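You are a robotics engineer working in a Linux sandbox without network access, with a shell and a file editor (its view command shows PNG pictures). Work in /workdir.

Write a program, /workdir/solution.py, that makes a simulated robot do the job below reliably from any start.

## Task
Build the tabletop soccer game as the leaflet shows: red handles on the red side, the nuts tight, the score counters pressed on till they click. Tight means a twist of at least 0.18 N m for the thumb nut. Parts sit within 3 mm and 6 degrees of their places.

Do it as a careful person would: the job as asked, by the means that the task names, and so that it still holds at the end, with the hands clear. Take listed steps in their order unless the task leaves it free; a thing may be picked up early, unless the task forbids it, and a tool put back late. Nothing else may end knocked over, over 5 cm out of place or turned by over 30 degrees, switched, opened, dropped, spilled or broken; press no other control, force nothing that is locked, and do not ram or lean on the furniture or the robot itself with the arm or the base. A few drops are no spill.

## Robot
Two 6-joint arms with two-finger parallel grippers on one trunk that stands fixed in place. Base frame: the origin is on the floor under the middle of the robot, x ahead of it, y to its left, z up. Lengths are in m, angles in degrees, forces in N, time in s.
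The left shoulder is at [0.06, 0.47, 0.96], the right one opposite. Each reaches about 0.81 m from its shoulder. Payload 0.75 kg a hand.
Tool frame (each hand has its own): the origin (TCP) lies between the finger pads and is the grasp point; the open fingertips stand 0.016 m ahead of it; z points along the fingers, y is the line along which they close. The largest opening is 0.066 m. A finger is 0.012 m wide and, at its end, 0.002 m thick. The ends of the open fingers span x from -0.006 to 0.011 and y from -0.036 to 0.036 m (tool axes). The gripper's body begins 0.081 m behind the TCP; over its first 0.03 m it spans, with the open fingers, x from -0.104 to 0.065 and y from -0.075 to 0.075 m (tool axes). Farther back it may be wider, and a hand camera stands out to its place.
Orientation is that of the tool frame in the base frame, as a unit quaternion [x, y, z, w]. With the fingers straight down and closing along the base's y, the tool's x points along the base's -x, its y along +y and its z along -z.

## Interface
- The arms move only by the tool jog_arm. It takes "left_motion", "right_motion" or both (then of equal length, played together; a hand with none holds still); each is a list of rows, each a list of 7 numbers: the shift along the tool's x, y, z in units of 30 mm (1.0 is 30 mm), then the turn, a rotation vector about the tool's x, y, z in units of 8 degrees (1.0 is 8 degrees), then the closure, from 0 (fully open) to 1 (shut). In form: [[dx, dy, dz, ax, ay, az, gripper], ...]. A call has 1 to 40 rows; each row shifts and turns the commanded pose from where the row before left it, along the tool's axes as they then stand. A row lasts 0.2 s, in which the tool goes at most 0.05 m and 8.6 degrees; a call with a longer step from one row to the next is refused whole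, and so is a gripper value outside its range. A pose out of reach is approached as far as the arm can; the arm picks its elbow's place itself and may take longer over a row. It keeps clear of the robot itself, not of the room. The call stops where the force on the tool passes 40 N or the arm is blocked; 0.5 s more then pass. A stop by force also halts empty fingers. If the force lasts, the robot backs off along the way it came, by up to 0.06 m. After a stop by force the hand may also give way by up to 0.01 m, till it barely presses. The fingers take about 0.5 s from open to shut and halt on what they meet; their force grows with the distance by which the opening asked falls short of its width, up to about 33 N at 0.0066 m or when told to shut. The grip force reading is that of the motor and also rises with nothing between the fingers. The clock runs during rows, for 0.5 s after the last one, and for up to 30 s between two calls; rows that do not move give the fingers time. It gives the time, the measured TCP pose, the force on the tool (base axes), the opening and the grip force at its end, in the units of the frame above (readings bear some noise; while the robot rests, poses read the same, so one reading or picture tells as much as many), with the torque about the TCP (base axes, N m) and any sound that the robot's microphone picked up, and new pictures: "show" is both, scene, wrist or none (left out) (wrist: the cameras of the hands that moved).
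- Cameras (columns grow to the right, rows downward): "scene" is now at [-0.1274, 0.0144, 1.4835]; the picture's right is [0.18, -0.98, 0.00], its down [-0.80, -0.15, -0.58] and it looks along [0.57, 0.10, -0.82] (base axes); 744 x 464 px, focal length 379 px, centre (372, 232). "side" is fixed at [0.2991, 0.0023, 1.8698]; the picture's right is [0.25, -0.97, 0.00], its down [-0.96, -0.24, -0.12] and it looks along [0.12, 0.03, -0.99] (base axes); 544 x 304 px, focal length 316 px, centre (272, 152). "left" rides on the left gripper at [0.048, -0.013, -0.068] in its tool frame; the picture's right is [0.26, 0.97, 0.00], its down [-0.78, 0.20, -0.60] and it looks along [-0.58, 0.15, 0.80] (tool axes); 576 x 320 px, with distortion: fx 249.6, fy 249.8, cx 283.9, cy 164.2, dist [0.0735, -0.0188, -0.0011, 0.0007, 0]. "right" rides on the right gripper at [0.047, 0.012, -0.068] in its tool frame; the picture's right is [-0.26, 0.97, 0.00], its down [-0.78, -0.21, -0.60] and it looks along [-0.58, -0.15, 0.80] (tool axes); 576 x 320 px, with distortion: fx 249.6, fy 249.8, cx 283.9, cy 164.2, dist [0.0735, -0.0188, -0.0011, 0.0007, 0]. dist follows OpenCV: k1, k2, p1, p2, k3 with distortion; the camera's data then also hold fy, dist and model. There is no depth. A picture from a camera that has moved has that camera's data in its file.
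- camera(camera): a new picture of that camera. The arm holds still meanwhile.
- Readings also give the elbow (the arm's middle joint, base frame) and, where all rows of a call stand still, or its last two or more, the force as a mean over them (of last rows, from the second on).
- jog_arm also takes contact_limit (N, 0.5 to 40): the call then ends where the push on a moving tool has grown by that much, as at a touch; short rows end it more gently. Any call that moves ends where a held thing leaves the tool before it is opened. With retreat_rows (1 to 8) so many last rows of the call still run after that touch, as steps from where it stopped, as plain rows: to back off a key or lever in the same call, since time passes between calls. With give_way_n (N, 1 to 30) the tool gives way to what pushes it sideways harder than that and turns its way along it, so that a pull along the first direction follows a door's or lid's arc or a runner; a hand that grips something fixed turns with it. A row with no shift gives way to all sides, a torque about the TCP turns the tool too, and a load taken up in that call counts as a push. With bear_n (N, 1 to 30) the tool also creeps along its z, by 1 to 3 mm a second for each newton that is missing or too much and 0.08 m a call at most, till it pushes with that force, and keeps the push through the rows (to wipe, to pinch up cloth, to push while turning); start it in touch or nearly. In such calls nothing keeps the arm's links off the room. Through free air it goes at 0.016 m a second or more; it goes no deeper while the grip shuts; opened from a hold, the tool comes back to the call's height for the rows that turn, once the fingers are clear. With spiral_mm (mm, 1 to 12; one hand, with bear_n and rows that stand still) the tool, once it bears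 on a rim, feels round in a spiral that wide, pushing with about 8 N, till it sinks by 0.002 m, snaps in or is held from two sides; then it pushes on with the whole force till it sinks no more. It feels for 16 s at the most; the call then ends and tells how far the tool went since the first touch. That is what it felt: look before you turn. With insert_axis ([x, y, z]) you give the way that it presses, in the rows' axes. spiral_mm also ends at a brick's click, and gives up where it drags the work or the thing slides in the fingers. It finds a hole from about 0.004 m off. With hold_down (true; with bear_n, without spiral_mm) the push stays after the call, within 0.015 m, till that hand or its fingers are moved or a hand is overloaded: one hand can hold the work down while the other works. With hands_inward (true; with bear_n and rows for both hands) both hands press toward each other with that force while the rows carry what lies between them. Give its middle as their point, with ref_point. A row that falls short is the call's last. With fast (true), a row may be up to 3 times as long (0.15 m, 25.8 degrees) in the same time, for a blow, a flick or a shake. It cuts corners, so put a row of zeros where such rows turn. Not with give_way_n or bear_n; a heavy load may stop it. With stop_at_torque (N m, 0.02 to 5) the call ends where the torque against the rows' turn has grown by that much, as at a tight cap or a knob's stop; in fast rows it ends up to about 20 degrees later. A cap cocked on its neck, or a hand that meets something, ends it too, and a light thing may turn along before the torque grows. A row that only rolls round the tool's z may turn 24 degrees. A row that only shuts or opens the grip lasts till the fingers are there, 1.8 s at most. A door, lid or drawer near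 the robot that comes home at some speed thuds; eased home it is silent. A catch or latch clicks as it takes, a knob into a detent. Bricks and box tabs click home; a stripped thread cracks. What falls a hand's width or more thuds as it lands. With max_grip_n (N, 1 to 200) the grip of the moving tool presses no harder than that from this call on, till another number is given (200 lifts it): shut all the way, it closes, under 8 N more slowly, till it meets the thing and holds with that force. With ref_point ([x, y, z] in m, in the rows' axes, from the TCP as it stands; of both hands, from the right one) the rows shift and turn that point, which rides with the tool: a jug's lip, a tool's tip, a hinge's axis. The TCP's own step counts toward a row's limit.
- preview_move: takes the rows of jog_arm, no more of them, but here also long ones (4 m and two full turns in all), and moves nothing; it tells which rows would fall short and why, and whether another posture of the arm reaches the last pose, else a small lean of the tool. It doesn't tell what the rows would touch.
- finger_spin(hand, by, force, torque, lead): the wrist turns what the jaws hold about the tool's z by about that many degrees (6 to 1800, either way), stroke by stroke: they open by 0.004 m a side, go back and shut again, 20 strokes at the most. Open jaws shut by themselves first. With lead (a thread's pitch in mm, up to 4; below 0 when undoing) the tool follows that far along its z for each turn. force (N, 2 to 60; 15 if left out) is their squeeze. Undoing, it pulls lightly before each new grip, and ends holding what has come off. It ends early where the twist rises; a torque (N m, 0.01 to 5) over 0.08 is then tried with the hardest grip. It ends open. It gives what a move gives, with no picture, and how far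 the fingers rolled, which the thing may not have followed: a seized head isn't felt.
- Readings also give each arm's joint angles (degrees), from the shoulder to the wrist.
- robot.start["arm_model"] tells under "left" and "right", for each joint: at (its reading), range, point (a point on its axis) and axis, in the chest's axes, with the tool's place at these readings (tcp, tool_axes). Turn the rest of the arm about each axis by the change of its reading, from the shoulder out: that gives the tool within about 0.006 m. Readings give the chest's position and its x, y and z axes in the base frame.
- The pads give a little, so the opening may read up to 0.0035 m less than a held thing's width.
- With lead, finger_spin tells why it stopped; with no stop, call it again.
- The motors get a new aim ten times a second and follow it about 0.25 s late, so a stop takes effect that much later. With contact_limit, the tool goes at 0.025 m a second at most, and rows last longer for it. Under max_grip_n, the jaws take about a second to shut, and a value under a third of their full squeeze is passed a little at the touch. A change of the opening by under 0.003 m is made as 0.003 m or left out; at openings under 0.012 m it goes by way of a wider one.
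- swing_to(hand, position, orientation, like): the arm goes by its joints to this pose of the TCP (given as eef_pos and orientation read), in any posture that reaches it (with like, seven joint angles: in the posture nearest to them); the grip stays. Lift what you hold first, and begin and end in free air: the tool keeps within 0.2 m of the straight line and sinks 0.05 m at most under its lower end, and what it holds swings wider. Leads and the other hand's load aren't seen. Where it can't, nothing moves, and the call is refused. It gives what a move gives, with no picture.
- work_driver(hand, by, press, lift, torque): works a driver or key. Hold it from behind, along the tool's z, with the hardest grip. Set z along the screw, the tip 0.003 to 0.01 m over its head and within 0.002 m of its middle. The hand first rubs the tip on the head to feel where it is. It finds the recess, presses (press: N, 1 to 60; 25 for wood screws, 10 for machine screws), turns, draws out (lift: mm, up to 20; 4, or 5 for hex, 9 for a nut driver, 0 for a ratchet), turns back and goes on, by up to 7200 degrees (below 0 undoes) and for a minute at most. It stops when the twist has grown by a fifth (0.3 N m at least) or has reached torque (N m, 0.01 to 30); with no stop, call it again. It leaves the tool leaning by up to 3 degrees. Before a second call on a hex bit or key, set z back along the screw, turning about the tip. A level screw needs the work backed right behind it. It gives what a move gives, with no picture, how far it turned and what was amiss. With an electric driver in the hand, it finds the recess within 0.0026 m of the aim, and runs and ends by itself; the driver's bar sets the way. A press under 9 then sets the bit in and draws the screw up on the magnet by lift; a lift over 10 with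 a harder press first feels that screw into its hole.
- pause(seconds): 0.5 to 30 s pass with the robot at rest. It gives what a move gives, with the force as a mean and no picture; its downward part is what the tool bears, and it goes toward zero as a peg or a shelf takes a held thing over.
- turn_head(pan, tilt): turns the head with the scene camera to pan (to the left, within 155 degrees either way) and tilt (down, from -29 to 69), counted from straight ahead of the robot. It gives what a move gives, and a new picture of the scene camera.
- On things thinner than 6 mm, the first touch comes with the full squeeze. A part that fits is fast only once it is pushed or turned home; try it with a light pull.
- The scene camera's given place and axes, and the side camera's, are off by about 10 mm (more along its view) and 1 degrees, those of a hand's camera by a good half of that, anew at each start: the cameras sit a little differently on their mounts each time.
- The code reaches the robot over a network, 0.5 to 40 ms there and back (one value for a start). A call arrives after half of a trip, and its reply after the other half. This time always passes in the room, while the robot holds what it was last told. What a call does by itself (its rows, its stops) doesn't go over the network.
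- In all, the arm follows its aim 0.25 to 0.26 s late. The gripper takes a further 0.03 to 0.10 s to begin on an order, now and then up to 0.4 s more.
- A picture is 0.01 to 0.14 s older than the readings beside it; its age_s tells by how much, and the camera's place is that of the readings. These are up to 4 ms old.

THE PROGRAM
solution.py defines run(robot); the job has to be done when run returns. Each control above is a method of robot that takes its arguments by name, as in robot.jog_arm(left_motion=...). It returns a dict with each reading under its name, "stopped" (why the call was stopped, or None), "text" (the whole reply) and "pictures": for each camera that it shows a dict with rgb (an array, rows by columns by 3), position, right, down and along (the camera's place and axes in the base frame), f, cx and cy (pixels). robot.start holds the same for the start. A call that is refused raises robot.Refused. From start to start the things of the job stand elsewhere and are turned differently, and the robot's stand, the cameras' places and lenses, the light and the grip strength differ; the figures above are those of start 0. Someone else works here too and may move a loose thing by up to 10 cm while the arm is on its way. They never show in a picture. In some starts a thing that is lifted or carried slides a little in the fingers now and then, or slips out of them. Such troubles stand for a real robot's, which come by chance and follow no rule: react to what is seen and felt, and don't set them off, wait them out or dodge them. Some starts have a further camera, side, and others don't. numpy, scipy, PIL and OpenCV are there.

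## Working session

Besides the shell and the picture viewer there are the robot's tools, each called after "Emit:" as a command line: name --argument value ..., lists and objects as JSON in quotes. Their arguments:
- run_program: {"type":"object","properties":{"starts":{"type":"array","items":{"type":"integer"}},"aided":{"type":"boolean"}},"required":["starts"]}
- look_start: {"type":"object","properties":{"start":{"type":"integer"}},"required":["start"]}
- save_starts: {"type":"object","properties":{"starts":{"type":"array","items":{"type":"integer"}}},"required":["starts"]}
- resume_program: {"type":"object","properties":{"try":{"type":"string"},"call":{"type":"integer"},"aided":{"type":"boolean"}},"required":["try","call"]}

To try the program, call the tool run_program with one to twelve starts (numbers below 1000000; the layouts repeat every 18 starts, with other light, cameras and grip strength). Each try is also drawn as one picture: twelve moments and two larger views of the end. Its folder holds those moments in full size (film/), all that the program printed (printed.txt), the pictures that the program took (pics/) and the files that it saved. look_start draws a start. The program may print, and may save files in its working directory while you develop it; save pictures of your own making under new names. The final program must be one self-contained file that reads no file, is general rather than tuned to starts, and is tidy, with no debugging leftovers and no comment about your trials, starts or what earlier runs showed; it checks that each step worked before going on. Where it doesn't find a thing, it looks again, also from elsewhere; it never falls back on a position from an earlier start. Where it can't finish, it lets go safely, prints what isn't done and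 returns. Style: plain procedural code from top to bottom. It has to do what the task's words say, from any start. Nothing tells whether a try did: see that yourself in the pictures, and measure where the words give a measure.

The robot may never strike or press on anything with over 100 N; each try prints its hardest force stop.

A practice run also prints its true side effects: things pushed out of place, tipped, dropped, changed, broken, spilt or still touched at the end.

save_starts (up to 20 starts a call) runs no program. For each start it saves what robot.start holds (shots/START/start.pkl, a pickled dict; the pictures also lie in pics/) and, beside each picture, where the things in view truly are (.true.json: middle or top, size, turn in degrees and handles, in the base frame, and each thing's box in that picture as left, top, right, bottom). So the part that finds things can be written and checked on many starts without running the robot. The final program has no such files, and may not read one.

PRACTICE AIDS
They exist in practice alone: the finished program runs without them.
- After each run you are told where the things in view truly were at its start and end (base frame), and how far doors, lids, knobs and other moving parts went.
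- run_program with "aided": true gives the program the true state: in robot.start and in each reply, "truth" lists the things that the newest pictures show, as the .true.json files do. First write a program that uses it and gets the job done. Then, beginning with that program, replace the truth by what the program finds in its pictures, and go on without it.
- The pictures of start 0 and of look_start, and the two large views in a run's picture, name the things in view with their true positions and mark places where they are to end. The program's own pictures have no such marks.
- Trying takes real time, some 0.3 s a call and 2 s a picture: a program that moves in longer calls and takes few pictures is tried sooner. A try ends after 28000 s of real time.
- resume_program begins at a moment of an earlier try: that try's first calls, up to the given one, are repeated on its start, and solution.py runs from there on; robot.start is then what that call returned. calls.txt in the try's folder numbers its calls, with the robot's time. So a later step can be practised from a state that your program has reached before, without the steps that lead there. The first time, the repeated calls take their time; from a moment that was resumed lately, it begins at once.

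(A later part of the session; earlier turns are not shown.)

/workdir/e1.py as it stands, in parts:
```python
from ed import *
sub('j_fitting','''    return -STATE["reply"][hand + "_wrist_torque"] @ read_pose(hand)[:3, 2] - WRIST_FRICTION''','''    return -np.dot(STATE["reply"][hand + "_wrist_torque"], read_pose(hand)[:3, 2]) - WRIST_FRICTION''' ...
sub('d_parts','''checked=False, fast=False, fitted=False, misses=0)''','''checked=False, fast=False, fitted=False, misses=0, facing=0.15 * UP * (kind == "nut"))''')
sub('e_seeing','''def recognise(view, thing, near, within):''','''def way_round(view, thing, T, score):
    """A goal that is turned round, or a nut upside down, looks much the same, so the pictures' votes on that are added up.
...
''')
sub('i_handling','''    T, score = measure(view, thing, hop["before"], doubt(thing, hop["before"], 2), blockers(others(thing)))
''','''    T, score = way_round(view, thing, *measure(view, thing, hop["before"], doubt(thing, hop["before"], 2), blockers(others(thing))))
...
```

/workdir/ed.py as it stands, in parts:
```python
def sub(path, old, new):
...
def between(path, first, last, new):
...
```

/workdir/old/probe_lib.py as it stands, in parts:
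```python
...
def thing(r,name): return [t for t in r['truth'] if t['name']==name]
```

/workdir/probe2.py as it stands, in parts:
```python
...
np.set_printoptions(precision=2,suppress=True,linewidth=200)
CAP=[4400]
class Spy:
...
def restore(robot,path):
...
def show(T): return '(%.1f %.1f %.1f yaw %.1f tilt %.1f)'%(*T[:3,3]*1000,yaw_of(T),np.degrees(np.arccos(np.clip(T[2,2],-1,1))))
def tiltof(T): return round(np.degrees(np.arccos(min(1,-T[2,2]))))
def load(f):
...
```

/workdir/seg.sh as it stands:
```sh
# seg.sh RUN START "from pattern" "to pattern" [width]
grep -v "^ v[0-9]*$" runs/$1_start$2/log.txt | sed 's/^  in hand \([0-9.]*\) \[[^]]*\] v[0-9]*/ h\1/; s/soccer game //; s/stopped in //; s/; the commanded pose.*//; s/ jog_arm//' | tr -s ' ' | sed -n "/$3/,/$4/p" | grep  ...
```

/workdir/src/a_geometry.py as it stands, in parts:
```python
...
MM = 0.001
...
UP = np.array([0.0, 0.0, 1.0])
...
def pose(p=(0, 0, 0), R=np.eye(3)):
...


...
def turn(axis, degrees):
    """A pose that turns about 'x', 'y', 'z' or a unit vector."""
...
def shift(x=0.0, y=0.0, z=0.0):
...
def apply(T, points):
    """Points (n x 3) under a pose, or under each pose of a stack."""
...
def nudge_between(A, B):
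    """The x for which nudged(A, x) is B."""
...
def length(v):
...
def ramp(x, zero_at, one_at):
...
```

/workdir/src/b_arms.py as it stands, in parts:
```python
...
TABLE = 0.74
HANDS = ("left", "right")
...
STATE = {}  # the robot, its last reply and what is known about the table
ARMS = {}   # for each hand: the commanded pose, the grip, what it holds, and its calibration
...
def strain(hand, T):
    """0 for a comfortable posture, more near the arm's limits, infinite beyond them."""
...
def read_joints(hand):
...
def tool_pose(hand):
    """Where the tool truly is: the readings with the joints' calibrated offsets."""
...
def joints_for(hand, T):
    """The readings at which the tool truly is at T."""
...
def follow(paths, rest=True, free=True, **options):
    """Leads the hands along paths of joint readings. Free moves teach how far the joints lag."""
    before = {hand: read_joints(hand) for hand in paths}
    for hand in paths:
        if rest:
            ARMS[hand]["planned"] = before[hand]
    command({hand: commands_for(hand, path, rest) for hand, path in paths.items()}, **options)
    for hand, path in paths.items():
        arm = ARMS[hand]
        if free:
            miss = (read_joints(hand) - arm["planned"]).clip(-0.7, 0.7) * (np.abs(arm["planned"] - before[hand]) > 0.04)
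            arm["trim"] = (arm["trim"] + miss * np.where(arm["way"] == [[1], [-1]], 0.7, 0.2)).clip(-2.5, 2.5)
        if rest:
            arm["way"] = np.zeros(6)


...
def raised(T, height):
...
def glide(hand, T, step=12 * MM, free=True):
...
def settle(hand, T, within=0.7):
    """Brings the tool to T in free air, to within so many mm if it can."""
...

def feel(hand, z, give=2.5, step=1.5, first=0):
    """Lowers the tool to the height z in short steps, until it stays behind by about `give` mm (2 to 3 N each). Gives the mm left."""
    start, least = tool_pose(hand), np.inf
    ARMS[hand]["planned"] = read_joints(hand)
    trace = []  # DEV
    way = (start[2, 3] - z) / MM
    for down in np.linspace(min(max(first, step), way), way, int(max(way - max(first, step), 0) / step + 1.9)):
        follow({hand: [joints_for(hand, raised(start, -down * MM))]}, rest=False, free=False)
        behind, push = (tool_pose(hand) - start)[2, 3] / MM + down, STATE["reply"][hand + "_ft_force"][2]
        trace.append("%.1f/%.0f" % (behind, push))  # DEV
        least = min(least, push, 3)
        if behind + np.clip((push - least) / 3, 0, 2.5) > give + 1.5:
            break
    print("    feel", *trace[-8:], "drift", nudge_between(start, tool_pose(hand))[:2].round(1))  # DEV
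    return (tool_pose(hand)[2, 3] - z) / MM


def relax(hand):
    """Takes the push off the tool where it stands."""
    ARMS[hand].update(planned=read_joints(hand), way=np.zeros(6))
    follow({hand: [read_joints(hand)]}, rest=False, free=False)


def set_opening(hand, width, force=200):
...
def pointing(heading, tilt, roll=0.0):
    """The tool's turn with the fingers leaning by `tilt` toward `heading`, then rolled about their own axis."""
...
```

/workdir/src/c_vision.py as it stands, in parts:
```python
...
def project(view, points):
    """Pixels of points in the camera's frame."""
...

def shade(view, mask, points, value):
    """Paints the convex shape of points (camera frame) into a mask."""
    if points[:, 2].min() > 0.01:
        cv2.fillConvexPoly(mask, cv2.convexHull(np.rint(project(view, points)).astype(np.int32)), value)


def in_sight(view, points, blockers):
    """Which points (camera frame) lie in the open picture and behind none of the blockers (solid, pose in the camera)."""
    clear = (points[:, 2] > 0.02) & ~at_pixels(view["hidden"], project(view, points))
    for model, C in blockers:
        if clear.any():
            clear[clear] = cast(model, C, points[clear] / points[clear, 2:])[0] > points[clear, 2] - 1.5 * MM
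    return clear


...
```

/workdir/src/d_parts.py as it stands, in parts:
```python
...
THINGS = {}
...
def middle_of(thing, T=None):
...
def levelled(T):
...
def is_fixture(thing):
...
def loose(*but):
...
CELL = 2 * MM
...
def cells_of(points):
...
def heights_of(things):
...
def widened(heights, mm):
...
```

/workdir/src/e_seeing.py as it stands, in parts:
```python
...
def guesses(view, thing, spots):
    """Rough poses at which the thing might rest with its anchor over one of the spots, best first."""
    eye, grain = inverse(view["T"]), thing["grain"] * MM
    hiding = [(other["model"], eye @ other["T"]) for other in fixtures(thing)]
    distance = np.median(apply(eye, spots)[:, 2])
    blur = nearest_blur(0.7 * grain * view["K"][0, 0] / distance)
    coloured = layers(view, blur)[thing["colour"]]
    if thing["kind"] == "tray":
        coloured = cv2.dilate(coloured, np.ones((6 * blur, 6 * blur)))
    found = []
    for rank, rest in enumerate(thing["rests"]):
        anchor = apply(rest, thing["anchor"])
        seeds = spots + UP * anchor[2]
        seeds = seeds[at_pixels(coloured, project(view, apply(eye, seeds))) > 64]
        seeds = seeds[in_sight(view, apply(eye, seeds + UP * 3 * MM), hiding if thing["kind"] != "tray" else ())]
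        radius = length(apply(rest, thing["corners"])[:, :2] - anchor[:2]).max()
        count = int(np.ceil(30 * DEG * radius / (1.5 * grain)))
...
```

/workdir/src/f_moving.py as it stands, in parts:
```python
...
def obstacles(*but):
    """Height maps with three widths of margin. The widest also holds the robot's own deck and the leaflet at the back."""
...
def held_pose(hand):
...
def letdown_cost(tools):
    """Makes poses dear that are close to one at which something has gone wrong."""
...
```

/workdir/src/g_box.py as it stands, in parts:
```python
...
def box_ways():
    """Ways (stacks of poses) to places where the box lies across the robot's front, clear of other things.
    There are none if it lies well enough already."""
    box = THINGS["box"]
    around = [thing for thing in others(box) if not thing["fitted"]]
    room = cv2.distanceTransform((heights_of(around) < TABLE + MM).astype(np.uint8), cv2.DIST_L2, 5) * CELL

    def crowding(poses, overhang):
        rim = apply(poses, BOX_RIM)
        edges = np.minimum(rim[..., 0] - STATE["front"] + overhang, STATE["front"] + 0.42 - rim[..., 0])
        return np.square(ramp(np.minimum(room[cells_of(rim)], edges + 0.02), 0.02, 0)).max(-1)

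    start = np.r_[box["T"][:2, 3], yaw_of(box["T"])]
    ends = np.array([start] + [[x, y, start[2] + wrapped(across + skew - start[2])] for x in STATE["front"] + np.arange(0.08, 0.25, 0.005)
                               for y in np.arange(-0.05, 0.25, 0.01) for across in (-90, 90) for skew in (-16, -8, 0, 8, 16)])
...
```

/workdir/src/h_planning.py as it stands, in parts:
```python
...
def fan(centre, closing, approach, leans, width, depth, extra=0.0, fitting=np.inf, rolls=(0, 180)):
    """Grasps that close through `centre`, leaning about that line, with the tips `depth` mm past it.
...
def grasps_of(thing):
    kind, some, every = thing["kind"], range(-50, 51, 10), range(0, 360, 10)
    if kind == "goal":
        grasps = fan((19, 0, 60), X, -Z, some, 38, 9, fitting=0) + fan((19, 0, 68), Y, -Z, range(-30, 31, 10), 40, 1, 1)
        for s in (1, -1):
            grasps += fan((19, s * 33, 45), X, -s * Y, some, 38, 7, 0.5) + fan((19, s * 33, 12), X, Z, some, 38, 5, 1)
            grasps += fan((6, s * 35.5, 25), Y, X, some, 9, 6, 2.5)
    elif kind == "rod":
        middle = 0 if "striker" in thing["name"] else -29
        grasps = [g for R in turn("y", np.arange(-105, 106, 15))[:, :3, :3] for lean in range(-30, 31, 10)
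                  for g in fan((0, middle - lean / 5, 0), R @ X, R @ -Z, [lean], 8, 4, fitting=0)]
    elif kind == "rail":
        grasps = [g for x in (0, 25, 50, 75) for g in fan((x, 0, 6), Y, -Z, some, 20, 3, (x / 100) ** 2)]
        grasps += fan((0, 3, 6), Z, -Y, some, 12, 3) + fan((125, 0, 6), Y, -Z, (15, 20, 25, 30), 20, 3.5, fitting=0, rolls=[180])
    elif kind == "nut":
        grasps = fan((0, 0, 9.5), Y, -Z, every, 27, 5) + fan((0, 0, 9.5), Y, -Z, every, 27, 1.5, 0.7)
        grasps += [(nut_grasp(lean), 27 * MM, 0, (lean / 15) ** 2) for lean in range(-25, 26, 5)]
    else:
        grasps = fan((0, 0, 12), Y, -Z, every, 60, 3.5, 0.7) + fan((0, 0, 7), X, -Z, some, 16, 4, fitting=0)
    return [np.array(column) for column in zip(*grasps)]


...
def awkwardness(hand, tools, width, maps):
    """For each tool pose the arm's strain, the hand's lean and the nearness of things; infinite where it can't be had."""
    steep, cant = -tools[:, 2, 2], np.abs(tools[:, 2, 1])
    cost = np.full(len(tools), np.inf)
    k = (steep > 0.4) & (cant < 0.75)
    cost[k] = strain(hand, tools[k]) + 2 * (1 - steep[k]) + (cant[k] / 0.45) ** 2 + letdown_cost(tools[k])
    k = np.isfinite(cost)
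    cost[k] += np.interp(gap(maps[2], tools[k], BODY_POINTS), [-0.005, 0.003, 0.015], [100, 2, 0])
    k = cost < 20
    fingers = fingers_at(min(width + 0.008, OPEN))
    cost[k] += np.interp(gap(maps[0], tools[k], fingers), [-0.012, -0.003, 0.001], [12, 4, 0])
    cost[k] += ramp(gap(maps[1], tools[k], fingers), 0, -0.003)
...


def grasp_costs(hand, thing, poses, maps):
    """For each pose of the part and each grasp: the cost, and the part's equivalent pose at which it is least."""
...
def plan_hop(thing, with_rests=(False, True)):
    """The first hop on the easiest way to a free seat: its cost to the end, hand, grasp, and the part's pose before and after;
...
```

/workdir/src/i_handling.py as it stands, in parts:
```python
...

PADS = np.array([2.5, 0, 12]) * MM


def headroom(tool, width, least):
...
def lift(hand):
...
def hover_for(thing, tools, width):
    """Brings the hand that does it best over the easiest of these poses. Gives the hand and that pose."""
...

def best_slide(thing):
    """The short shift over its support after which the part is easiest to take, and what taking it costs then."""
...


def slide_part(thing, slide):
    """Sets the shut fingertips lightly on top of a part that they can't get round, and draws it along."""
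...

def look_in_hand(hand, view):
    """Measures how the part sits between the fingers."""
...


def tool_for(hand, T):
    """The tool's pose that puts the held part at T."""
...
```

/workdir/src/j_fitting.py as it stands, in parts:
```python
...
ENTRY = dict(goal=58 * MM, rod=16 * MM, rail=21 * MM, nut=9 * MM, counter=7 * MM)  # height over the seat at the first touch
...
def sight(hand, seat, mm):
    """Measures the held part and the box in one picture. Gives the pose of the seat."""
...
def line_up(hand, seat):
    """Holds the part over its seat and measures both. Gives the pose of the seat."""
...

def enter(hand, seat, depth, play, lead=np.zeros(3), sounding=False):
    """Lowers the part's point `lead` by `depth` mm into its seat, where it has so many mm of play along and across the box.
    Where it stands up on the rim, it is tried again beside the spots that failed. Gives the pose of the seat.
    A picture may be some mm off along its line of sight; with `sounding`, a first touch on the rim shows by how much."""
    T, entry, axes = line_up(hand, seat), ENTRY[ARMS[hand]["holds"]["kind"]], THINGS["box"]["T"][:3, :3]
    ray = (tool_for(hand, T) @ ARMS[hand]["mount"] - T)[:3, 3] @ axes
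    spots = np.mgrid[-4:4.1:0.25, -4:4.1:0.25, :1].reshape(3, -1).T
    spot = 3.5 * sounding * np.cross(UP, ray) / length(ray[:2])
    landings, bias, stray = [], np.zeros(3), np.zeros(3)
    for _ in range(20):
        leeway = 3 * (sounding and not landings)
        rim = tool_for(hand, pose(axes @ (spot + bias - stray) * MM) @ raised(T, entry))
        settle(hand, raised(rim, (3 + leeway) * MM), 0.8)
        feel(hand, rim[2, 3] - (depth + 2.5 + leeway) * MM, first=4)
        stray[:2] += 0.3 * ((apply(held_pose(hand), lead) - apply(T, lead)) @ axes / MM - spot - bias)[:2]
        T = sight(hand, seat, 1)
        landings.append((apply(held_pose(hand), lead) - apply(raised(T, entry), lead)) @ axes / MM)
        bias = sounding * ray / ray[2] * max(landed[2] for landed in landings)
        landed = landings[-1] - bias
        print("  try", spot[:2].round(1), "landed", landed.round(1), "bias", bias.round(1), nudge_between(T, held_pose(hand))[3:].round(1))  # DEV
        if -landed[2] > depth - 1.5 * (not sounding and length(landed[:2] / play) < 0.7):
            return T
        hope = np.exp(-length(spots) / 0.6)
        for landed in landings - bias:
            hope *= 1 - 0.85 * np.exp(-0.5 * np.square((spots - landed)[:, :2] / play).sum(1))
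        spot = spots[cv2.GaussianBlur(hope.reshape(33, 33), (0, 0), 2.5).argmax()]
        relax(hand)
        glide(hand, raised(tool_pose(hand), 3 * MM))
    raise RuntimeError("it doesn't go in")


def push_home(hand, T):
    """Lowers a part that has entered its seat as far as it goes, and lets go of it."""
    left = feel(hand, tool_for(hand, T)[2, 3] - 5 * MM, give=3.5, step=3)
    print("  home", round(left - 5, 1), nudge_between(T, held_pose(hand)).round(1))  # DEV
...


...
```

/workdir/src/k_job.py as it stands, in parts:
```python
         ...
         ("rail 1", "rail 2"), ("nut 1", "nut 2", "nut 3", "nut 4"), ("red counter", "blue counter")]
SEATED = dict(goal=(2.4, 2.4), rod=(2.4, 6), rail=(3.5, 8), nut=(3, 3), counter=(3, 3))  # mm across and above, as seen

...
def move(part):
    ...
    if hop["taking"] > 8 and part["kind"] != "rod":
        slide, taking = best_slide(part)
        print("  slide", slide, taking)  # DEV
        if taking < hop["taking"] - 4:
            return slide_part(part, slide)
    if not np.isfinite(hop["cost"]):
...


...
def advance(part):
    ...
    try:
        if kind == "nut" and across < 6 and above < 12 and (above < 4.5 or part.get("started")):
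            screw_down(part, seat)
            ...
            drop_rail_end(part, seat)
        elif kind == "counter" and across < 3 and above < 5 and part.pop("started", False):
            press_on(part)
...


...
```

```bash
cd /workdir; sh seg.sh 039 12 "checkpoint blue_counter" "ZZZ" 150 | head -75
```

```text
== checkpoint blue_counter call 2027 clock 3228.7 cpu 347
look red counter 1.16 (347.1 -188.6 756.5 yaw 6.3 tilt 91.6)
seating red counter: across 95.7 above -78.2
plan red counter right 9.6 0.2 28 30 w60 (345.6 -206.2 756.1 yaw 149.2 tilt 90.0) False
 hover 1.22 [-1.8 1.1 -0.8 0.5 2.4 -0.5]
 down [ 0.7 -1.4 -1.4 -0.1 0.3 -0.1] [1.6, -2.1, 3.5]
 shut 0.0594 [2.5, -1.2, 4.0]
 h1.26 feel 0.2/3 -0.2/2 -0.3/5 1.0/9 2.4/12 drift [1.7 1.3]
 set down 5.2
 TRUE 2056 red score counter [ 0.36 -0.2 0.76] 175.0 90 moved 36
look red counter 1.1 (347.0 -203.6 755.5 yaw -144.1 tilt 91.7)
 seen box 1.44 (368.1 36.1 740.7 yaw 87.9 tilt 0.2) [0. 0. 1.]
look box 1.44 (368.1 36.1 740.7 yaw 87.9 tilt 0.2)
seating red counter: across 114.0 above -80.1
plan red counter right 5.5 0.0 42 50 w60 (357.4 -260.7 748.3 yaw 147.9 tilt 0.0) False
 hover 1.11 [-0.3 1.2 -1.2 1.3 -0.6 0.4]
 down [ 0.7 0.7 0.4 0.8 -0.1 0.2] [1.7, 1.2, 0.1]
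 shut 0.0592 [0.9, 0.7, 1.2]
 h0.96 feel 1.5/2 1.4/3 1.4/3 2.6/7 drift [1.1 1.2]
 set down 5.5
 TRUE 2085 red score counter [ 0.36 -0.26 0.76] 148.0 0 moved 54
look red counter 1.17 (358.0 -259.5 747.1 yaw 147.5 tilt 0.9)
 seen box 1.29 (367.5 35.9 740.4 yaw 88.1 tilt 0.3) [-1. -0. 0.]
look box 1.29 (367.5 35.9 740.4 yaw 88.1 tilt 0.3)
seating red counter: across 166.0 above -66.5
plan red counter right 0.0 0.0 1 0 w16 (362.8 -108.0 814.0 yaw -91.9 tilt 0.0) True
 hover 1.15 [-0.2 1.9 -0.4 0.5 -0.4 0.4]
 down [-0.2 1. -0.4 0. -0. -0. ] [-1.5, -1.1, 0.2]
 shut 0.0148 [-1.2, -1.8, -0.2]
 h1.18 box 1.37 [-1.7 1.6 0.4 0.1 -0.1 -0.2]
 goal 1.71 [ 0.6 -0.3 2.1 -0.1 0.1 -0. ]
 h1.16 box 1.48 [-0.3 -0.4 -0.1 0. -0. 0.1]
 goal 1.68 [ 0.1 0.7 -0.3 -0. 0. -0.1]
 feel -0.6/2 -1.1/4 0.2/9 1.5/11 drift [-0.8 -1.6]
 h1.2 box 1.49 [-0. 0.4 -0.2 -0. 0.1 0.1]
 goal 1.39 [ 0.6 -0.3 -0. 0. 0. -0. ]
 try [ 3.5 -0.5] landed [1.8 1. 0. ] bias [ 0.1 0.4 -0.7] [-0.3 0.2 0.4]
 feel -1.8/1 -2.2/1 -1.1/1 -0.8/2 drift [-1.5 -1.9]
 h1.2 box 1.48 [-0.2 -0.1 0.1 -0. -0. 0.1]
 goal 1.46 [-0.9 -0.8 0. 0. -0. -0.1]
 try [0. 0.] landed [-0.7 0.2 -5.7] bias [ 0.1 0.4 -0.7] [-0.7 0.5 0.7]
 press 2 [-0.3, -0.7, 5.4] [-0.1 0.6 -0.4]
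 press 4 [1.1, 0.7, 7.6] [-0.1 0.6 -0.5]
 press 6 [0.2, -0.4, 9.5] [ 0. 0.7 -0.5]
 press 8 [-0.5, -0.7, 12.1] [ 0.5 1.1 -0.7]
 press 10 [-0.6, -0.5, 16.6] [ 0.7 1.4 -0.8]
 press 12 [-2.0, -2.1, 19.7] [ 0.8 1.8 -0.8]
 press 14 [-2.7, -3.2, 19.8] [ 1. 1.9 -0.8]
 [2135] ['heard: snap']
 press 16 [-3.7, -6.1, 19.0] [ 0.8 1.9 -1.8]
 TRUE 2137 red score counter [ 0.36 -0.1 0.83] -91.0 0 moved 109
look red counter 1.13 (361.0 -107.0 815.4 yaw -91.5 tilt 0.8)
 seen box 1.5 (366.2 36.7 740.1 yaw 87.9 tilt 1.0) [ 1. -1. -0.]
seating red counter: across 1.6 above 3.5
 press 4 [1.0, 1.5, 2.2] [ 0.3 0.5 -1.8]
 press 8 [-0.9, -0.4, 7.9] [ 0.3 0.3 -4.2]
 press 12 [-2.4, -1.7, 14.2] [ 0.5 0.8 -4.3]
 press 16 [-4.5, -2.6, 21.5] [ 1. 1.9 -4. ]
 press 20 [-4.3, -5.1, 25.0] [ 1.2 2.2 -4. ]
 TRUE 2153 thumb nut [0.45 0.16 0.83] 134.0 0 moved 4
 press 24 [-7.9, -10.0, 29.9] [ 1.5 2.5 -4.2]
 press 28 [-10.2, -12.4, 30.8] [ 1.8 2.6 -4.2]
 [2155] ['row 1 (right hand): the force on the tool passed its limit at 45 N (the readings are from after the']
look red counter 1.08 (362.4 -106.7 814.4 yaw -91.3 tilt 1.1)
 seen box 1.43 (366.0 37.8 738.9 yaw 88.2 tilt 0.1) [-0. 1. -1.]
seating red counter: across 1.3 above 1.6
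plan red counter right 0.0 0.0 1 0 w16 (361.4 -106.1 814.0 yaw -91.8 tilt 0.0) True
 hover 1.18 [ 0.1 0.2 -0.8 0.9 -0.1 0.1]
 down [-1.1 -0. -0.5 -0.2 0.2 -0. ] [-0.3, -2.7, 0.1]
 shut 0.0148 [2.4, 2.9, 1.3]
 TRUE 2172 red goal [ 0.36 -0.1 0.81] 88.0 0 moved 23
 TRUE 2173 red goal [ 0.36 -0.1 0.84] 88.0 0 moved 29
 h1.17 box 1.39 [-0.2 -0.1 0.4 0.1 -0. -0.1]
 goal 1.35 [ 0.1 -4.6 0.1 0.2 0. -0. ]
 TRUE 2175 red goal [ 0.36 -0.11 0.82] 88.0 1 moved 10
```

```bash
cd /workdir; grep -n "checkpoint blue_counter" -A14 runs/039_start11/log.txt | grep " v[0-9]"; ls runs/039_start11/view_*look_red_counter* | tail -30 | head -4; python - <<'E'
import cv2
a=cv2.imread('runs/039_start11/film/10_3644s.png'); print(a.shape); cv2.imwrite('v/w.png',a)
E
```

```text
796- v272
803- v273
806- v274
runs/039_start11/view_013_look_red_counter.pkl
runs/039_start11/view_272_look_red_counter.pkl
runs/039_start11/view_273_look_red_counter.pkl
runs/039_start11/view_274_look_red_counter.pkl
(400, 640, 3)
```

View /workdir/v/w.png

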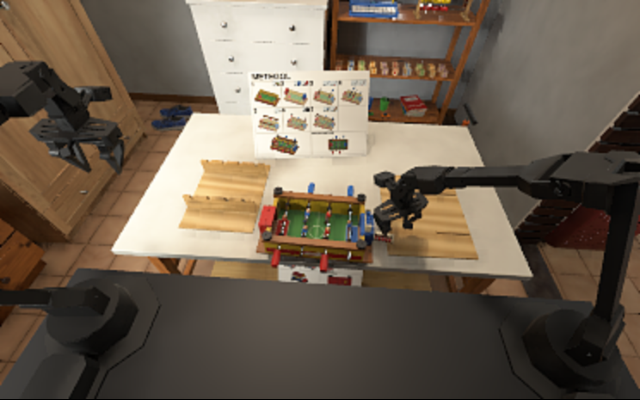

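```bash
cd /workdir; W=800 python vv.py 039_start11 13 272 273 274
```

```text
(no output)
```

View /workdir/v/v.png

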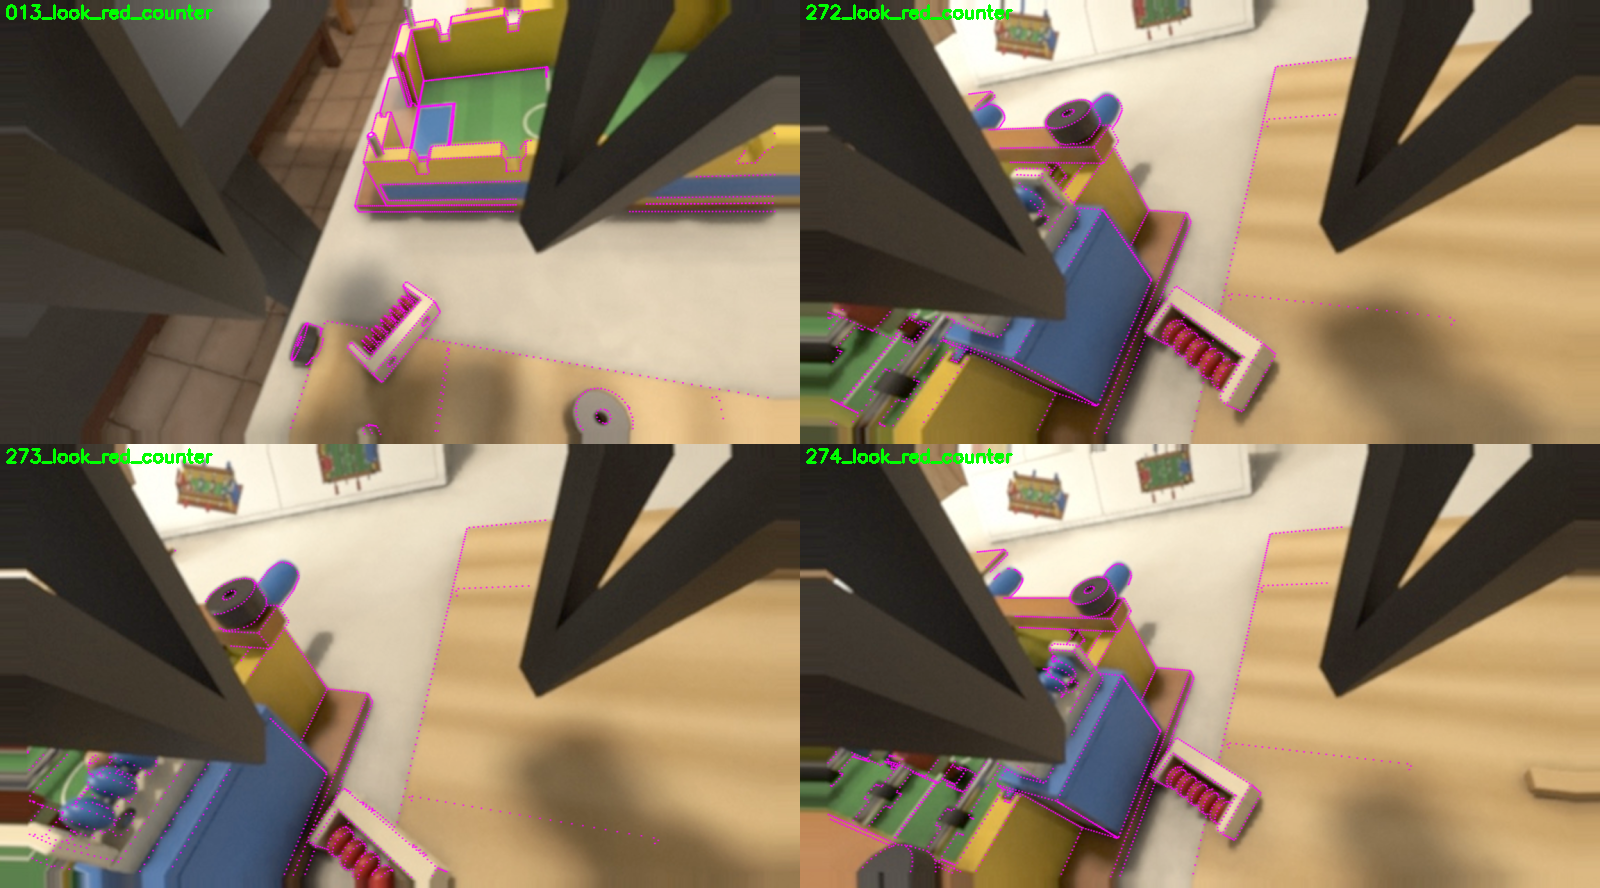

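```bash
cd /workdir; for s in 2 9 13 15 16 17 0; do echo "-- $s"; grep -E "stroke|checkpoint nut" runs/039_start$s/log.txt | grep -B3 "checkpoint nut" | grep stroke | sed 's/ *stroke//; s/|.*//' | cut -c1-60 | paste - - - ; done; echo; grep -h -A1 "heard: snap" runs/039_start*/log.txt | grep press | awk '{print $2,$5}' | tr '\n' ';'
```

```text
-- 2
 80 borne 0.00 3 -1 -1 -5 -3 -3 0 -4 0 -2 4 4 5 3 21 	 80 borne 0.30 19 25 30 30 	 80 borne 0.33 7 13 21 33 33 
 80 borne 0.02 1 4 2 -1 0 0 -3 0 15 	 80 borne 0.34 15 20 27 37 34 	 80 borne 0.31 15 8 19 31 31 
 80 borne 0.00 4 -2 -4 -2 0 3 -1 -1 0 3 -2 -3 1 -2 0 -1 -5 3	 80 borne 0.31 7 13 14 26 25 24 31 38 	 80 borne 0.28 27 27 22 22 7 21 28 45 
 80 borne -0.00 -1 -2 0 -1 0 -2 1 0 0 -2 2 2 4 24 	 80 borne 0.27 27 33 	 80 borne 0.32 10 21 32 33 
-- 9
 80 borne 0.00 1 -4 0 0 -1 -2 -4 -3 -2 -2 -7 -1 0 0 18 	 80 borne 0.27 23 15 11 22 27 30 	 80 borne 0.32 32 27 25 23 14 18 32 
 26 borne 0.29 21 11 12 2 8 29 31 	 26 borne 0.28 26 28 20 18 10 16 35 	 27 borne 0.29 35 27 24 23 11 8 29 
 80 borne 0.00 3 -2 -1 1 -7 3 -5 -1 -6 3 -1 1 4 1 12 	 80 borne 0.30 17 26 30 31 	 80 borne 0.39 21 27 39 39 
 80 borne 0.04 5 -1 4 13 	 80 borne 0.27 19 24 19 7 19 27 28 	 80 borne 0.28 28 40 
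-- 13
 80 borne 0.28 24 25 15 15 28 33 	 80 borne 0.31 25 23 19 8 31 44 	 80 borne 0.36 25 17 19 5 20 36 46 
 37 borne 0.00 3 -5 -2 0 -6 -4 2 0 4 6 10 	 32 borne 0.31 26 19 6 20 24 31 32 	 33 borne 0.36 36 37 
 80 borne 0.01 3 1 0 -3 -1 1 0 17 	 80 borne 0.28 20 24 26 23 19 11 28 30 	 80 borne 0.33 33 36 
 80 borne 0.01 1 1 -4 -1 -7 -1 3 0 -2 1 -1 1 1 0 1 3 5 21 	 80 borne 0.27 16 21 14 27 34 	 80 borne 0.28 24 24 9 20 28 38 
-- 15
 80 borne 0.00 0 0 1 -4 -4 3 23 	 80 borne 0.31 26 21 12 22 26 31 35 	 80 borne 0.29 39 29 
 80 borne 0.00 -4 -1 0 -1 -1 -2 -3 1 14 	 80 borne 0.35 17 22 24 35 38 	 80 borne 0.33 24 27 21 22 33 41 
 80 borne 0.02 3 2 2 -1 1 2 3 3 0 1 3 1 1 -3 4 -2 4 0 1 7 29	 80 borne 0.29 29 34 	 80 borne 0.35 35 37 
 80 borne 0.31 23 7 31 39 	 80 borne 0.34 18 12 20 34 42 	 80 borne 0.40 27 21 12 25 40 44 
-- 16
 80 borne 0.02 -4 2 6 -2 -3 1 -5 -1 2 4 4 2 8 14 	 80 borne 0.31 13 11 18 22 25 31 39 	 80 borne 0.28 16 21 20 17 9 28 37 
 80 borne 0.00 1 -1 0 0 1 3 2 1 2 0 1 0 1 13 	 80 borne 0.32 13 21 21 32 35 	 80 borne 0.36 19 6 12 25 36 40 
 80 borne 0.03 4 2 3 6 3 0 -4 -3 5 -1 11 	 80 borne 0.27 15 9 9 10 26 29 27 	 80 borne 0.30 30 25 26 17 15 15 26 34 
 80 borne 0.01 0 1 5 -1 -3 -6 0 -5 2 0 1 19 	 80 borne 0.28 23 30 28 	 80 borne 0.31 19 31 35 
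-- 17
 80 borne 0.01 -3 1 4 -1 -1 2 -4 -6 -4 -2 -1 -1 2 -1 1 0 11 	 80 borne 0.31 19 21 31 34 	 80 borne 0.34 34 35 
 43 borne -0.05 -5 -5 -7 -6 -3 -8 -10 -2 -7 -10 -10 -3 20 	 44 borne 0.29 23 26 33 26 20 14 29 	 43 borne 0.37 37 42 
 80 borne 0.04 4 4 7 -2 4 2 5 1 -1 -2 -3 -2 -5 -1 5 	 80 borne 0.30 15 17 22 30 31 	 80 borne 0.37 26 18 26 37 39 
 80 borne 0.00 0 4 -2 -2 -1 3 4 1 -2 -3 0 -2 -2 4 -2 12 	 80 borne 0.32 13 18 26 32 39 	 80 borne 0.28 28 26 22 21 37 
-- 0
 80 borne 0.00 0 0 0 2 2 1 2 -2 -1 2 -2 -6 -3 -1 8 	 80 borne 0.30 15 24 26 30 36 	 80 borne 0.31 34 31 
 37 borne 0.00 -5 -5 6 5 1 3 -5 -2 8 	 39 borne 0.28 1 17 28 34 	 39 borne 0.30 15 16 26 30 34 
 80 borne 0.02 2 5 1 -1 1 1 1 -3 -3 -5 -4 3 5 5 9 23 	 80 borne 0.35 13 23 25 35 37 	 80 borne 0.29 29 22 13 27 39 
 42 borne 0.00 -4 -2 0 6 28 	 44 borne 0.32 32 38 	 44 borne 0.42 42 45 

12 13.1];30 26.0];14 17.3];14 20.4];16 19.0];16 13.5];20 22.9];12 19.8];16 21.3];16 19.4];8 15.7];22 23.8];14 17.3];16 21.6];18 19.5];20 21.8];14 20.7];
```

```bash
cd /workdir; grep -h "heard" runs/039_start*/log.txt | sed 's/.*\[.heard/heard/' | sort | uniq -c; cat ed.py; cat t_fake.py | head -60; cat t_plan.py
```

```text
      1 heard: pop']
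      1 heard: pop, thud']
     18 heard: snap']
      1 heard: thud']
def sub(path, old, new):
    path='/workdir/src/'+path+'.py'
    s=open(path).read(); assert s.count(old)==1, (path, old[:60], s.count(old))
    open(path,'w').write(s.replace(old,new))
def between(path, first, last, new):
    path='/workdir/src/'+path+'.py'
    s=open(path).read(); assert s.count(first)==1,(first,s.count(first)); a=s.index(first); b=s.index(last,a+1) if last else len(s)
    open(path,'w').write(s[:a]+new+s[b:])
# dry run of the control flow on a kinematic fake robot (no physics, vision replaced by the fake's truth)
exec(open('dev.py').read()); exec(open('t_plan.py').read().replace('from dev import *','').split('if __name__')[0])
class Fake:
    class Refused(Exception): pass
    def __init__(s):
        s.T={h:shift(0.3,0.5*SIDE[h],1.05)@pointing(0,0) for h in HANDS}; s.open={h:OPEN for h in HANDS}; s.held={h:None for h in HANDS}; s.clock=0; s.n=0; s.tw=0.04; s.text=''; s.turned={}
        s.start=s.reply()
    def true(s,h): return s.T[h]
    def reply(s):
        r=dict(stopped=None,text=s.text,clock=s.clock); s.text=''
        for h in HANDS:
            T=s.T[h]; r.update({h+'_eef_pos':T[:3,3].tolist(),h+'_orientation':Rotation.from_matrix(T[:3,:3]).as_quat().tolist(),h+'_opening':s.open[h],h+'_ft_force':[0,0,0],h+'_wrist_torque':(-s.tw*T[:3,2]).tolist(),h+'_joint angles':[0]*7})
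        return r
    def swing_to(s,**k): return s.reply()
    def jog_arm(s,**k):
        s.n+=1; s.tw=.04
        for h in HANDS:
            rows=k.get(h+'_motion')
            if rows is None: continue
            s.clock+=.2*len(rows)
            assert 1<=len(rows)<=40
            for r in rows:
                r=np.array(r); assert np.isfinite(r).all() and length(r[:3])*.03<=.05 and length(r[3:6])*8<=(24 if length(r[:5])<1e-6 else 8.6),r
                s.T[h]=s.T[h]@pose(r[:3]*.03,rotation(r[3:6]*8*DEG))
                if s.held[h]:
                    n,G=s.held[h]; new=s.T[h]@G
                    if n.startswith('nut') or n.endswith('counter'):
                        for seat in seats_of(THINGS[n]):
                            S=TRUE['box']@seat; d=(new-S)[:3,3]; off=length(d[:2])
                            if off<.006 and d[2]<.02:
                                top=ENTRY[THINGS[n]['kind']]
                                if n.startswith('nut'):
                                    inside=off<.001 or TRUE[n][2,3]-S[2,3]<top-.001
                                    if inside and TRUE[n][2,3]-S[2,3]<top-.002:
                                        s.turned[n]=s.turned.get(n,0)-wrapped(yaw_of(new)-yaw_of(TRUE[n]))
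                                        if s.turned[n]>2160: s.tw=.34
                                    low=max(.006-s.turned.get(n,0)/360000,0) if inside else top
                                    new[2,3]=S[2,3]+low if s.turned.get(n,0)>20 else max(new[2,3],S[2,3]+low)
                                    if inside and new[2,3]<S[2,3]+top-.001: new[:2,3]=S[:2,3]
                                else:
                                    inside=off<.001 or TRUE[n][2,3]-S[2,3]<top-.001
                                    new[2,3]=max(new[2,3],S[2,3]+(0 if inside else top))
                                    if new[2,3]<S[2,3]+.001: s.text='heard: snap'
                    TRUE[n]=new
            want=(1-rows[-1][6])*OPEN
            if want<.001 and not s.held[h]:
                p=apply(s.T[h],PADS); n=min((n for n in TRUE if THINGS[n]['kind'] not in('box','tray')),key=lambda n:length(apply(TRUE[n],np.array([apply(G,PADS) for G in grasps_of(THINGS[n])[0]]))-p).min())
                G,W,_,_=grasps_of(THINGS[n]); V=(TRUE[n]@symmetries_of(THINGS[n]))[:,None]@G
                e=length(V[...,:3,3]-s.T[h][:3,3])+.02*np.abs(V[...,:3,:3]-s.T[h][:3,:3]).max((2,3))
                s.held[h]=(n,inverse(s.T[h])@TRUE[n]); s.open[h]=W[e.min(0).argmin()]-.001
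            elif want>=.001:
                if s.held[h]:
                    n=s.held[h][0]; T=TRUE[n]
                    if THINGS[n]['kind']!='nut' or n not in s.turned: TRUE[n]=THINGS[n]['T'] if THINGS[n]['T'] is not None else T
                    if THINGS[n]['kind']=='rail' and abs(T[2,2])<.9: TRUE[n]=shift(*T[:2,3],TRUE[n][2,3]-.009)@turn('z',yaw_of(T))
                s.held[h]=None; s.open[h]=want
        s.clock+=.54
        return s.reply()
def lags(hand,q): return np.zeros((2,6))
def wrist_view(hand):
from dev import *
from truth import truth
import resource
ORDER=[n for s in STEPS for n in s]
def tilt(T): return round(np.degrees(np.arccos(min(1,-T[2,2]))))
def setup(i):
    world(i); STATE['letdowns']=[]
    for h in HANDS: ARMS[h]['offsets']=np.zeros(6)
    TR=truth(i)
    nuts=[np.array(t['centre']) for t in TR if t['name']=='thumb nut' and t['tilt']<5]
    tilted=[np.array(t['centre']) for t in TR if t['name']=='thumb nut' and t['tilt']>=5]
    for k in range(4):
        t=THINGS['nut %d'%(k+1)]
        t['T']=pose(nuts[k]-[0,0,.0075]) if k<len(nuts) else None
    for n in ORDER:
        t=THINGS[n]
        if t['kind'] in('nut','rail') or t['T'] is None: continue
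        c=[np.array(x['centre']) for x in TR if x['name']==n.replace('counter','score counter')]
        if not c: continue
        d=c[0]-middle_of(t)
        if length(d)>.02: t['T']=None; print('  (lost %s)'%n,end='')
        elif t['kind']!='rod': t['T']=pose(d)@t['T']
    for n in ('board','rack'): t=THINGS[n]; t['T']=levelled(t['T'])
    options=[(cost,way,*stud_holds(way)) for cost,way in box_ways()]
    if options: place(THINGS['box'],min(options,key=lambda o:o[0]+.3*o[2])[1][-1])
if __name__=='__main__':
  for i in map(int,sys.argv[1:]):
    setup(i); out=[]; t0=time.time()
    print(i,'box',show(THINGS['box']['T']),'studs',stud_distances(THINGS['box']['T']).min(0).round(3))
    for n in ORDER:
        t=THINGS[n]
        if t['T'] is None: continue
        s=''
        for hop in range(4):
            p=plan_hop(t)
            if not np.isfinite(p['cost']): s+=' FAIL %.3f'%min(length((middle_of(t)-shoulder(h))[:2]) for h in HANDS); t['T']=None; break
            s+=' %s%d/%d'%(p['hand'][0].upper(),tilt(p['before']@p['grasp']),tilt(p['after']@p['grasp']))+('(%.1f)'%p['cost'] if hop==0 else '')+('!side' if t['kind']=='goal' and p['width']<.02 else '')
            t['T']=p['after']
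            if p['last'] and t['kind']=='rod' and p['after'][2,2]<.95: s+=' spin%d'%np.degrees(np.arccos(p['after'][2,2])); continue
            if p['last']: t.update(fitted=True,seat=seating(t)[0]); break
            if t['kind']=='rail' and abs(t['T'][2,2])<.9: t['T']=shift(*t['T'][:2,3],t['T'][2,3]-.009)@turn('z',yaw_of(t['T']))
        out.append(''.join(w[0] for w in n.split())+s)
    print('   %.0fs'%(time.time()-t0),' | '.join(out),flush=True)
  print('rss',resource.getrusage(0).ru_maxrss//1024)
```

```bash
cd /workdir; cat > e3.py <<'E'
from ed import *
between('c_vision','def shade(','def in_sight(','''def shade(view, mask, points, value, nearest=0.008):
    """Paints the convex shape of points (camera frame) into a mask, as far as it lies before the lens."""
    front, back = points[points[:, 2] > nearest, None], points[points[:, 2] <= nearest]
    if len(front):
        cuts = front + (back - front) * (front[..., 2:] - nearest) / (front - back)[..., 2:]
        pixels = project(view, np.vstack([front[:, 0], cuts.reshape(-1, 3)]))
        cv2.fillConvexPoly(mask, cv2.convexHull(np.rint(pixels).astype(np.int32)), value)


''')
between('b_arms','def feel(','def relax(','''def feel(hand, z, give=2.5, step=1.5, first=0):
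    """Lowers the tool to the height z in short steps, until it is held back by about `give` mm (2 to 3 N each). Gives the mm left.
    The lag and the push that it has while it sinks freely are only the joints' friction."""
    start, free_lag, free_push = tool_pose(hand), 4.5, 4
    ARMS[hand]["planned"] = read_joints(hand)
    trace = []  # DEV
    way = (start[2, 3] - z) / MM
    for down in np.arange(min(max(first, step), way), way + 6, step):
        follow({hand: [joints_for(hand, raised(start, -down * MM))]}, rest=False, free=False)
        lag, push = (tool_pose(hand) - start)[2, 3] / MM + down, STATE["reply"][hand + "_ft_force"][2]
        trace.append("%.1f/%.0f" % (lag, push))  # DEV
        free_lag, free_push = np.clip(lag, 0, free_lag), np.clip(push, 1.5, free_push)
        if down - lag > way - 1 or lag - free_lag + min((push - free_push) / 2, give + 1) > give + 2:
            break
    print("    feel", *trace[-8:], "drift", nudge_between(start, tool_pose(hand))[:2].round(1))  # DEV
    return (tool_pose(hand)[2, 3] - z) / MM


''')
sub('b_arms','''Free moves teach how far the joints lag."""''','''Free moves teach how far the joints lag, unless the arm is stretched."""''')
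sub('b_arms','''            miss = (read_joints(hand) - arm["planned"]).clip(-0.7, 0.7) * (np.abs(arm["planned"] - before[hand]) > 0.04)
''','''            miss = (read_joints(hand) - arm["planned"]) * (np.abs(arm["planned"] - before[hand]) > 0.04)
            miss *= ramp(arm["planned"][2] + arm["offsets"][2], 24, 36) / max(np.abs(miss).max() / 0.7, 1)
''')
sub('h_planning','''    cost[k] = strain(hand, tools[k]) + 2 * (1 - steep[k]) + (cant[k] / 0.45) ** 2 + letdown_cost(tools[k])
    k = np.isfinite(cost)
''','''    cost[k] = strain(hand, tools[k]) / 2 + 2 * (1 - steep[k]) + (cant[k] / 0.45) ** 2 + letdown_cost(tools[k])
    k = np.isfinite(cost)
    cost[k] += np.minimum(strain(hand, raised(tools[k], 0.04)), 4) / 2
''')
sub('h_planning','''For each tool pose the arm's strain, the hand's lean and the nearness of things; infinite where it can't be had."""''',
 '''For each tool pose the arm's strain there and above it, the hand's lean and the nearness of things; infinite if it can't be had."""''')
sub('h_planning','''fan((0, 0, 7), X, -Z, some, 16, 4, fitting=0)
''','''fan((0, 0, 7), X, -Z, some, 16, 4, fitting=0)
        grasps += [g for y in (-25, 25) for g in fan((0, y, 14), Z, X, some, 28, 4, 2)]
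''')
between('j_fitting','def enter(','def push_home(','''def enter(hand, seat, depth, play, lead=np.zeros(3), sounding=False):
    """Lowers the part's point `lead` by `depth` mm into its seat, where it has so many mm of play along and across the box.
    Where it stands up on the rim, it is tried again beside the spots that failed. Gives the pose of the seat.
    A picture may be some mm off along its line of sight. With `sounding`, touches on the rim show by how much: two, if it is much."""
    T, entry, axes = line_up(hand, seat), ENTRY[ARMS[hand]["holds"]["kind"]], THINGS["box"]["T"][:3, :3]
    ray = (tool_for(hand, T) @ ARMS[hand]["mount"] - T)[:3, 3] @ axes
    spots = np.mgrid[-4:4.1:0.25, -4:4.1:0.25, :1].reshape(3, -1).T
    spot = 3.5 * sounding * np.cross(UP, ray) / length(ray[:2])
    landings, bias, stray, leeway = [], np.zeros(3), np.zeros(3), 3 * sounding
    for _ in range(20):
        rim = tool_for(hand, pose(axes @ (spot + bias - stray) * MM) @ raised(T, entry))
        settle(hand, raised(rim, (3 + leeway) * MM), 0.8)
        feel(hand, rim[2, 3] - (depth + 2 + 2 * (sounding and not landings)) * MM, first=4)
        stray[:2] += 0.3 * ((apply(held_pose(hand), lead) - apply(T, lead)) @ axes / MM - spot - bias)[:2]
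        T = sight(hand, seat, 1)
        landings.append((apply(held_pose(hand), lead) - apply(raised(T, entry), lead)) @ axes / MM)
        if sounding:
            *lower, highest = sorted(landed[2] for landed in landings)
            bias = ray / ray[2] * np.clip(highest, -1.5, min(max([0.8] + lower) + 0.7, 6))
            leeway = np.clip(highest - bias[2], 0, 3)
        landed = landings[-1] - bias
        print("  try", spot[:2].round(1), "landed", landed.round(1), "bias", bias.round(1), nudge_between(T, held_pose(hand))[3:].round(1))  # DEV
        if -landed[2] > depth - 1.5 * (not sounding and length(landed[:2] / play) < 0.7):
            return T
        hope = np.exp(-length(spots) / 0.6)
        for landed in landings - bias:
            hope *= 1 + (9 if -landed[2] > depth else -0.85) * np.exp(-0.5 * np.square((spots - landed)[:, :2] / play).sum(1))
        spot = spots[cv2.GaussianBlur(hope.reshape(33, 33), (0, 0), 2.5).argmax()]
        relax(hand)
        glide(hand, raised(tool_pose(hand), (3 - min(landed[2], 0)) * MM))
    raise RuntimeError("it doesn't go in")


''')
sub('e_seeing','''        if thing["kind"] == "tray":
            T, spread = levelled(T), np.diag([mm, mm, 0.5, 0.2, 0.2, 0.3 * mm])''','''        if is_fixture(thing):
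            T, spread = levelled(T), np.diag([mm, mm, 1, 0.3, 0.3, 0.3 * mm])''')
sub('k_job','counter=(3, 3))','counter=(6, 6))')
sub('k_job','''if kind == "nut" and across < 6 and above < 12 and (above < 4.5 or part.get("started")):''','''if kind == "nut" and across < 9 and -6 < above < (12 if part.get("started") else 4.5):''')
sub('k_job','''across < 3 and above < 5 and part.pop''','''across < 4 and above < 5 and part.pop''')
between('i_handling','def best_slide(','def look_in_hand(','''def best_shove(thing):
    """The short push from the side after which the part is easiest to take:
    its shift, the poses from which the shut fingertips can give it, and what taking the part costs then."""
    maps, with_it = obstacles(thing), obstacles()
    corners, ways = apply(thing["T"], thing["corners"]), apply(turn("z", np.arange(0, 360, 30)), X)
    ends = pose(SHOVE * ways) @ thing["T"]
    taking = np.min([grasp_costs(hand, thing, raised(ends, 2 * MM), maps)[0].min(1) for hand in HANDS], 0).clip(0, 20)
    tracks = corners + SHOVE * np.linspace(0.4, 1, 4)[:, None, None, None] * ways[:, None]
    blocked = (maps[0][cells_of(tracks)] > corners[:, 2].min() + 6 * MM).mean((0, 2))
    off_table = tracks[..., 0].min((0, 2)) < STATE["front"] + 0.01
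    spots = middle_of(thing) + ways * (((corners - middle_of(thing)) @ ways.T).min(0)[:, None] - 9 * MM)
    spots[:, 2] = np.maximum(maps[0][cells_of(spots)], corners[:, 2].min()) + 5 * MM
    heading, tilt, roll = (g.ravel() for g in np.meshgrid(range(0, 360, 30), range(0, 51, 10), range(0, 360, 90)))
    tools = pose(spots)[:, None] @ pointing(heading, tilt, roll) @ shift(-2.5 * MM, 0, -16 * MM)
    effort = np.min([awkwardness(hand, tools.reshape(-1, 4, 4), 0, with_it).reshape(tools.shape[:2])
                     + strain(hand, pose(SHOVE * ways)[:, None] @ tools) for hand in HANDS], 0)
    cost = taking + 40 * blocked + 100 * off_table + effort.min(1) / 2 + (spots[:, 2] > corners[:, 2].max() - 3 * MM) * 100
    k = cost.argmin()
    return ways[k], tools[k, effort[k].argmin()], cost[k]


def shove(thing, way, tool):
    """Pushes a part that the fingers can't get round a little way along its support."""
    hand, tool = hover_for(thing, tool[None], 0)
    set_opening(hand, 0.004)
    settle(hand, raised(tool, 0.015), 1)
    glide(hand, tool, 4 * MM, free=False)
    glide(hand, pose((SHOVE + 5 * MM) * way) @ tool, 4 * MM, free=False)
    thing.update(T=pose(SHOVE * way) @ thing["T"], checked=False)
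    lift(hand)


''')
sub('i_handling','''its shift, the poses from which the shut fingertips can give it, and what taking the part costs then.''','''its direction, the pose from which the shut fingertips give it, and what that and taking the part cost.''')
sub('i_handling','''PADS = np.array([2.5, 0, 12]) * MM
''','''PADS = np.array([2.5, 0, 12]) * MM
SHOVE = 0.03
''')
sub('k_job','''        slide, taking = best_slide(part)
        print("  slide", slide, taking)  # DEV
        if taking < hop["taking"] - 4:
            return slide_part(part, slide)''','''        way, tool, cost = best_shove(part)
        print("  shove", way, cost)  # DEV
        if cost < min(hop["taking"] - 4, 30):
            return shove(part, way, tool)''')
sub('g_box','''    room = cv2.distanceTransform((heights_of(around) < TABLE + MM).astype(np.uint8), cv2.DIST_L2, 5) * CELL
''','''    heights = np.maximum(heights_of(around), widened(heights_of(loose()), 12))
    room = cv2.distanceTransform((heights < TABLE + MM).astype(np.uint8), cv2.DIST_L2, 5) * CELL
''')
E
python e3.py && sed -i 's/^CAP=\[4400\]/CAP=[5600]/' probe2.py && cat > t_ck.py <<'E'
from dev import *
class R: start={}
restore(R,sys.argv[1]); name=sys.argv[2]; t=THINGS[name]
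if len(sys.argv)>3:
    v,items,st=load(glob.glob(os.path.dirname(sys.argv[1])+'/view_%03d*'%int(sys.argv[3]))[0]); t['T']=st[name]['T']
STATE['letdowns']=[]
t0=time.time(); hop=plan_hop(t); print(show(t['T']),hop['hand'],hop['cost'],hop['taking'],tiltof(hop['before']@hop['grasp']),tiltof(hop['after']@hop['grasp']),hop['width'],show(hop['after']),hop['last'],time.time()-t0)
w,tool,c=best_shove(t); print(w,show(tool),c,time.time()-t0)
E
python t_ck.py runs/039_start11/ck_blue_counter.pkl "red counter" 272; python t_ck.py runs/039_start11/ck_blue_counter.pkl "red counter" 274;  python t_ck.py runs/039_start6/ck_nut_4.pkl "nut 1"; python t_ck.py runs/039_start0/ck_nut_1.pkl "nut 2"
```

```text
(389.0 -167.5 757.4 yaw -69.6 tilt 100.2) right 11.633281415707751 0.2282944467351219 14 20 0.028 (345.5 -182.8 755.2 yaw -91.1 tilt 90.0) False 0.2904477119445801
[-0.5   0.87  0.  ] (395.5 -195.4 768.1 yaw 180.0 tilt 170.0) 9.29436914619464 0.3525717258453369
(388.7 -164.0 756.4 yaw -65.4 tilt 99.4) right 11.651151750881631 0.24616478190900262 15 20 0.028 (345.5 -182.8 755.2 yaw -91.1 tilt 90.0) False 0.31314802169799805
[-0.5   0.87  0.  ] (395.4 -193.0 768.0 yaw -120.0 tilt 170.0) 10.280288720906421 0.3721156120300293
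(636.8 -17.1 748.9 yaw -22.5 tilt 0.9) left inf inf 1 1 0.027 (452.9 83.0 821.4 yaw 60.1 tilt 0.8) True 0.5510509014129639
[1. 0. 0.] (616.7 -17.1 769.8 yaw 180.0 tilt 180.0) inf 0.6116580963134766
(548.4 -150.9 748.9 yaw 112.4 tilt 1.2) right 0.7930599660536551 0.04055908707470355 11 10 0.027 (521.4 -64.7 820.9 yaw 43.5 tilt 0.6) True 0.3189585208892822
[-0.87  0.5   0.  ] (566.0 -164.8 769.6 yaw -120.0 tilt 160.0) 0.5874925519772607 0.49114131927490234
```

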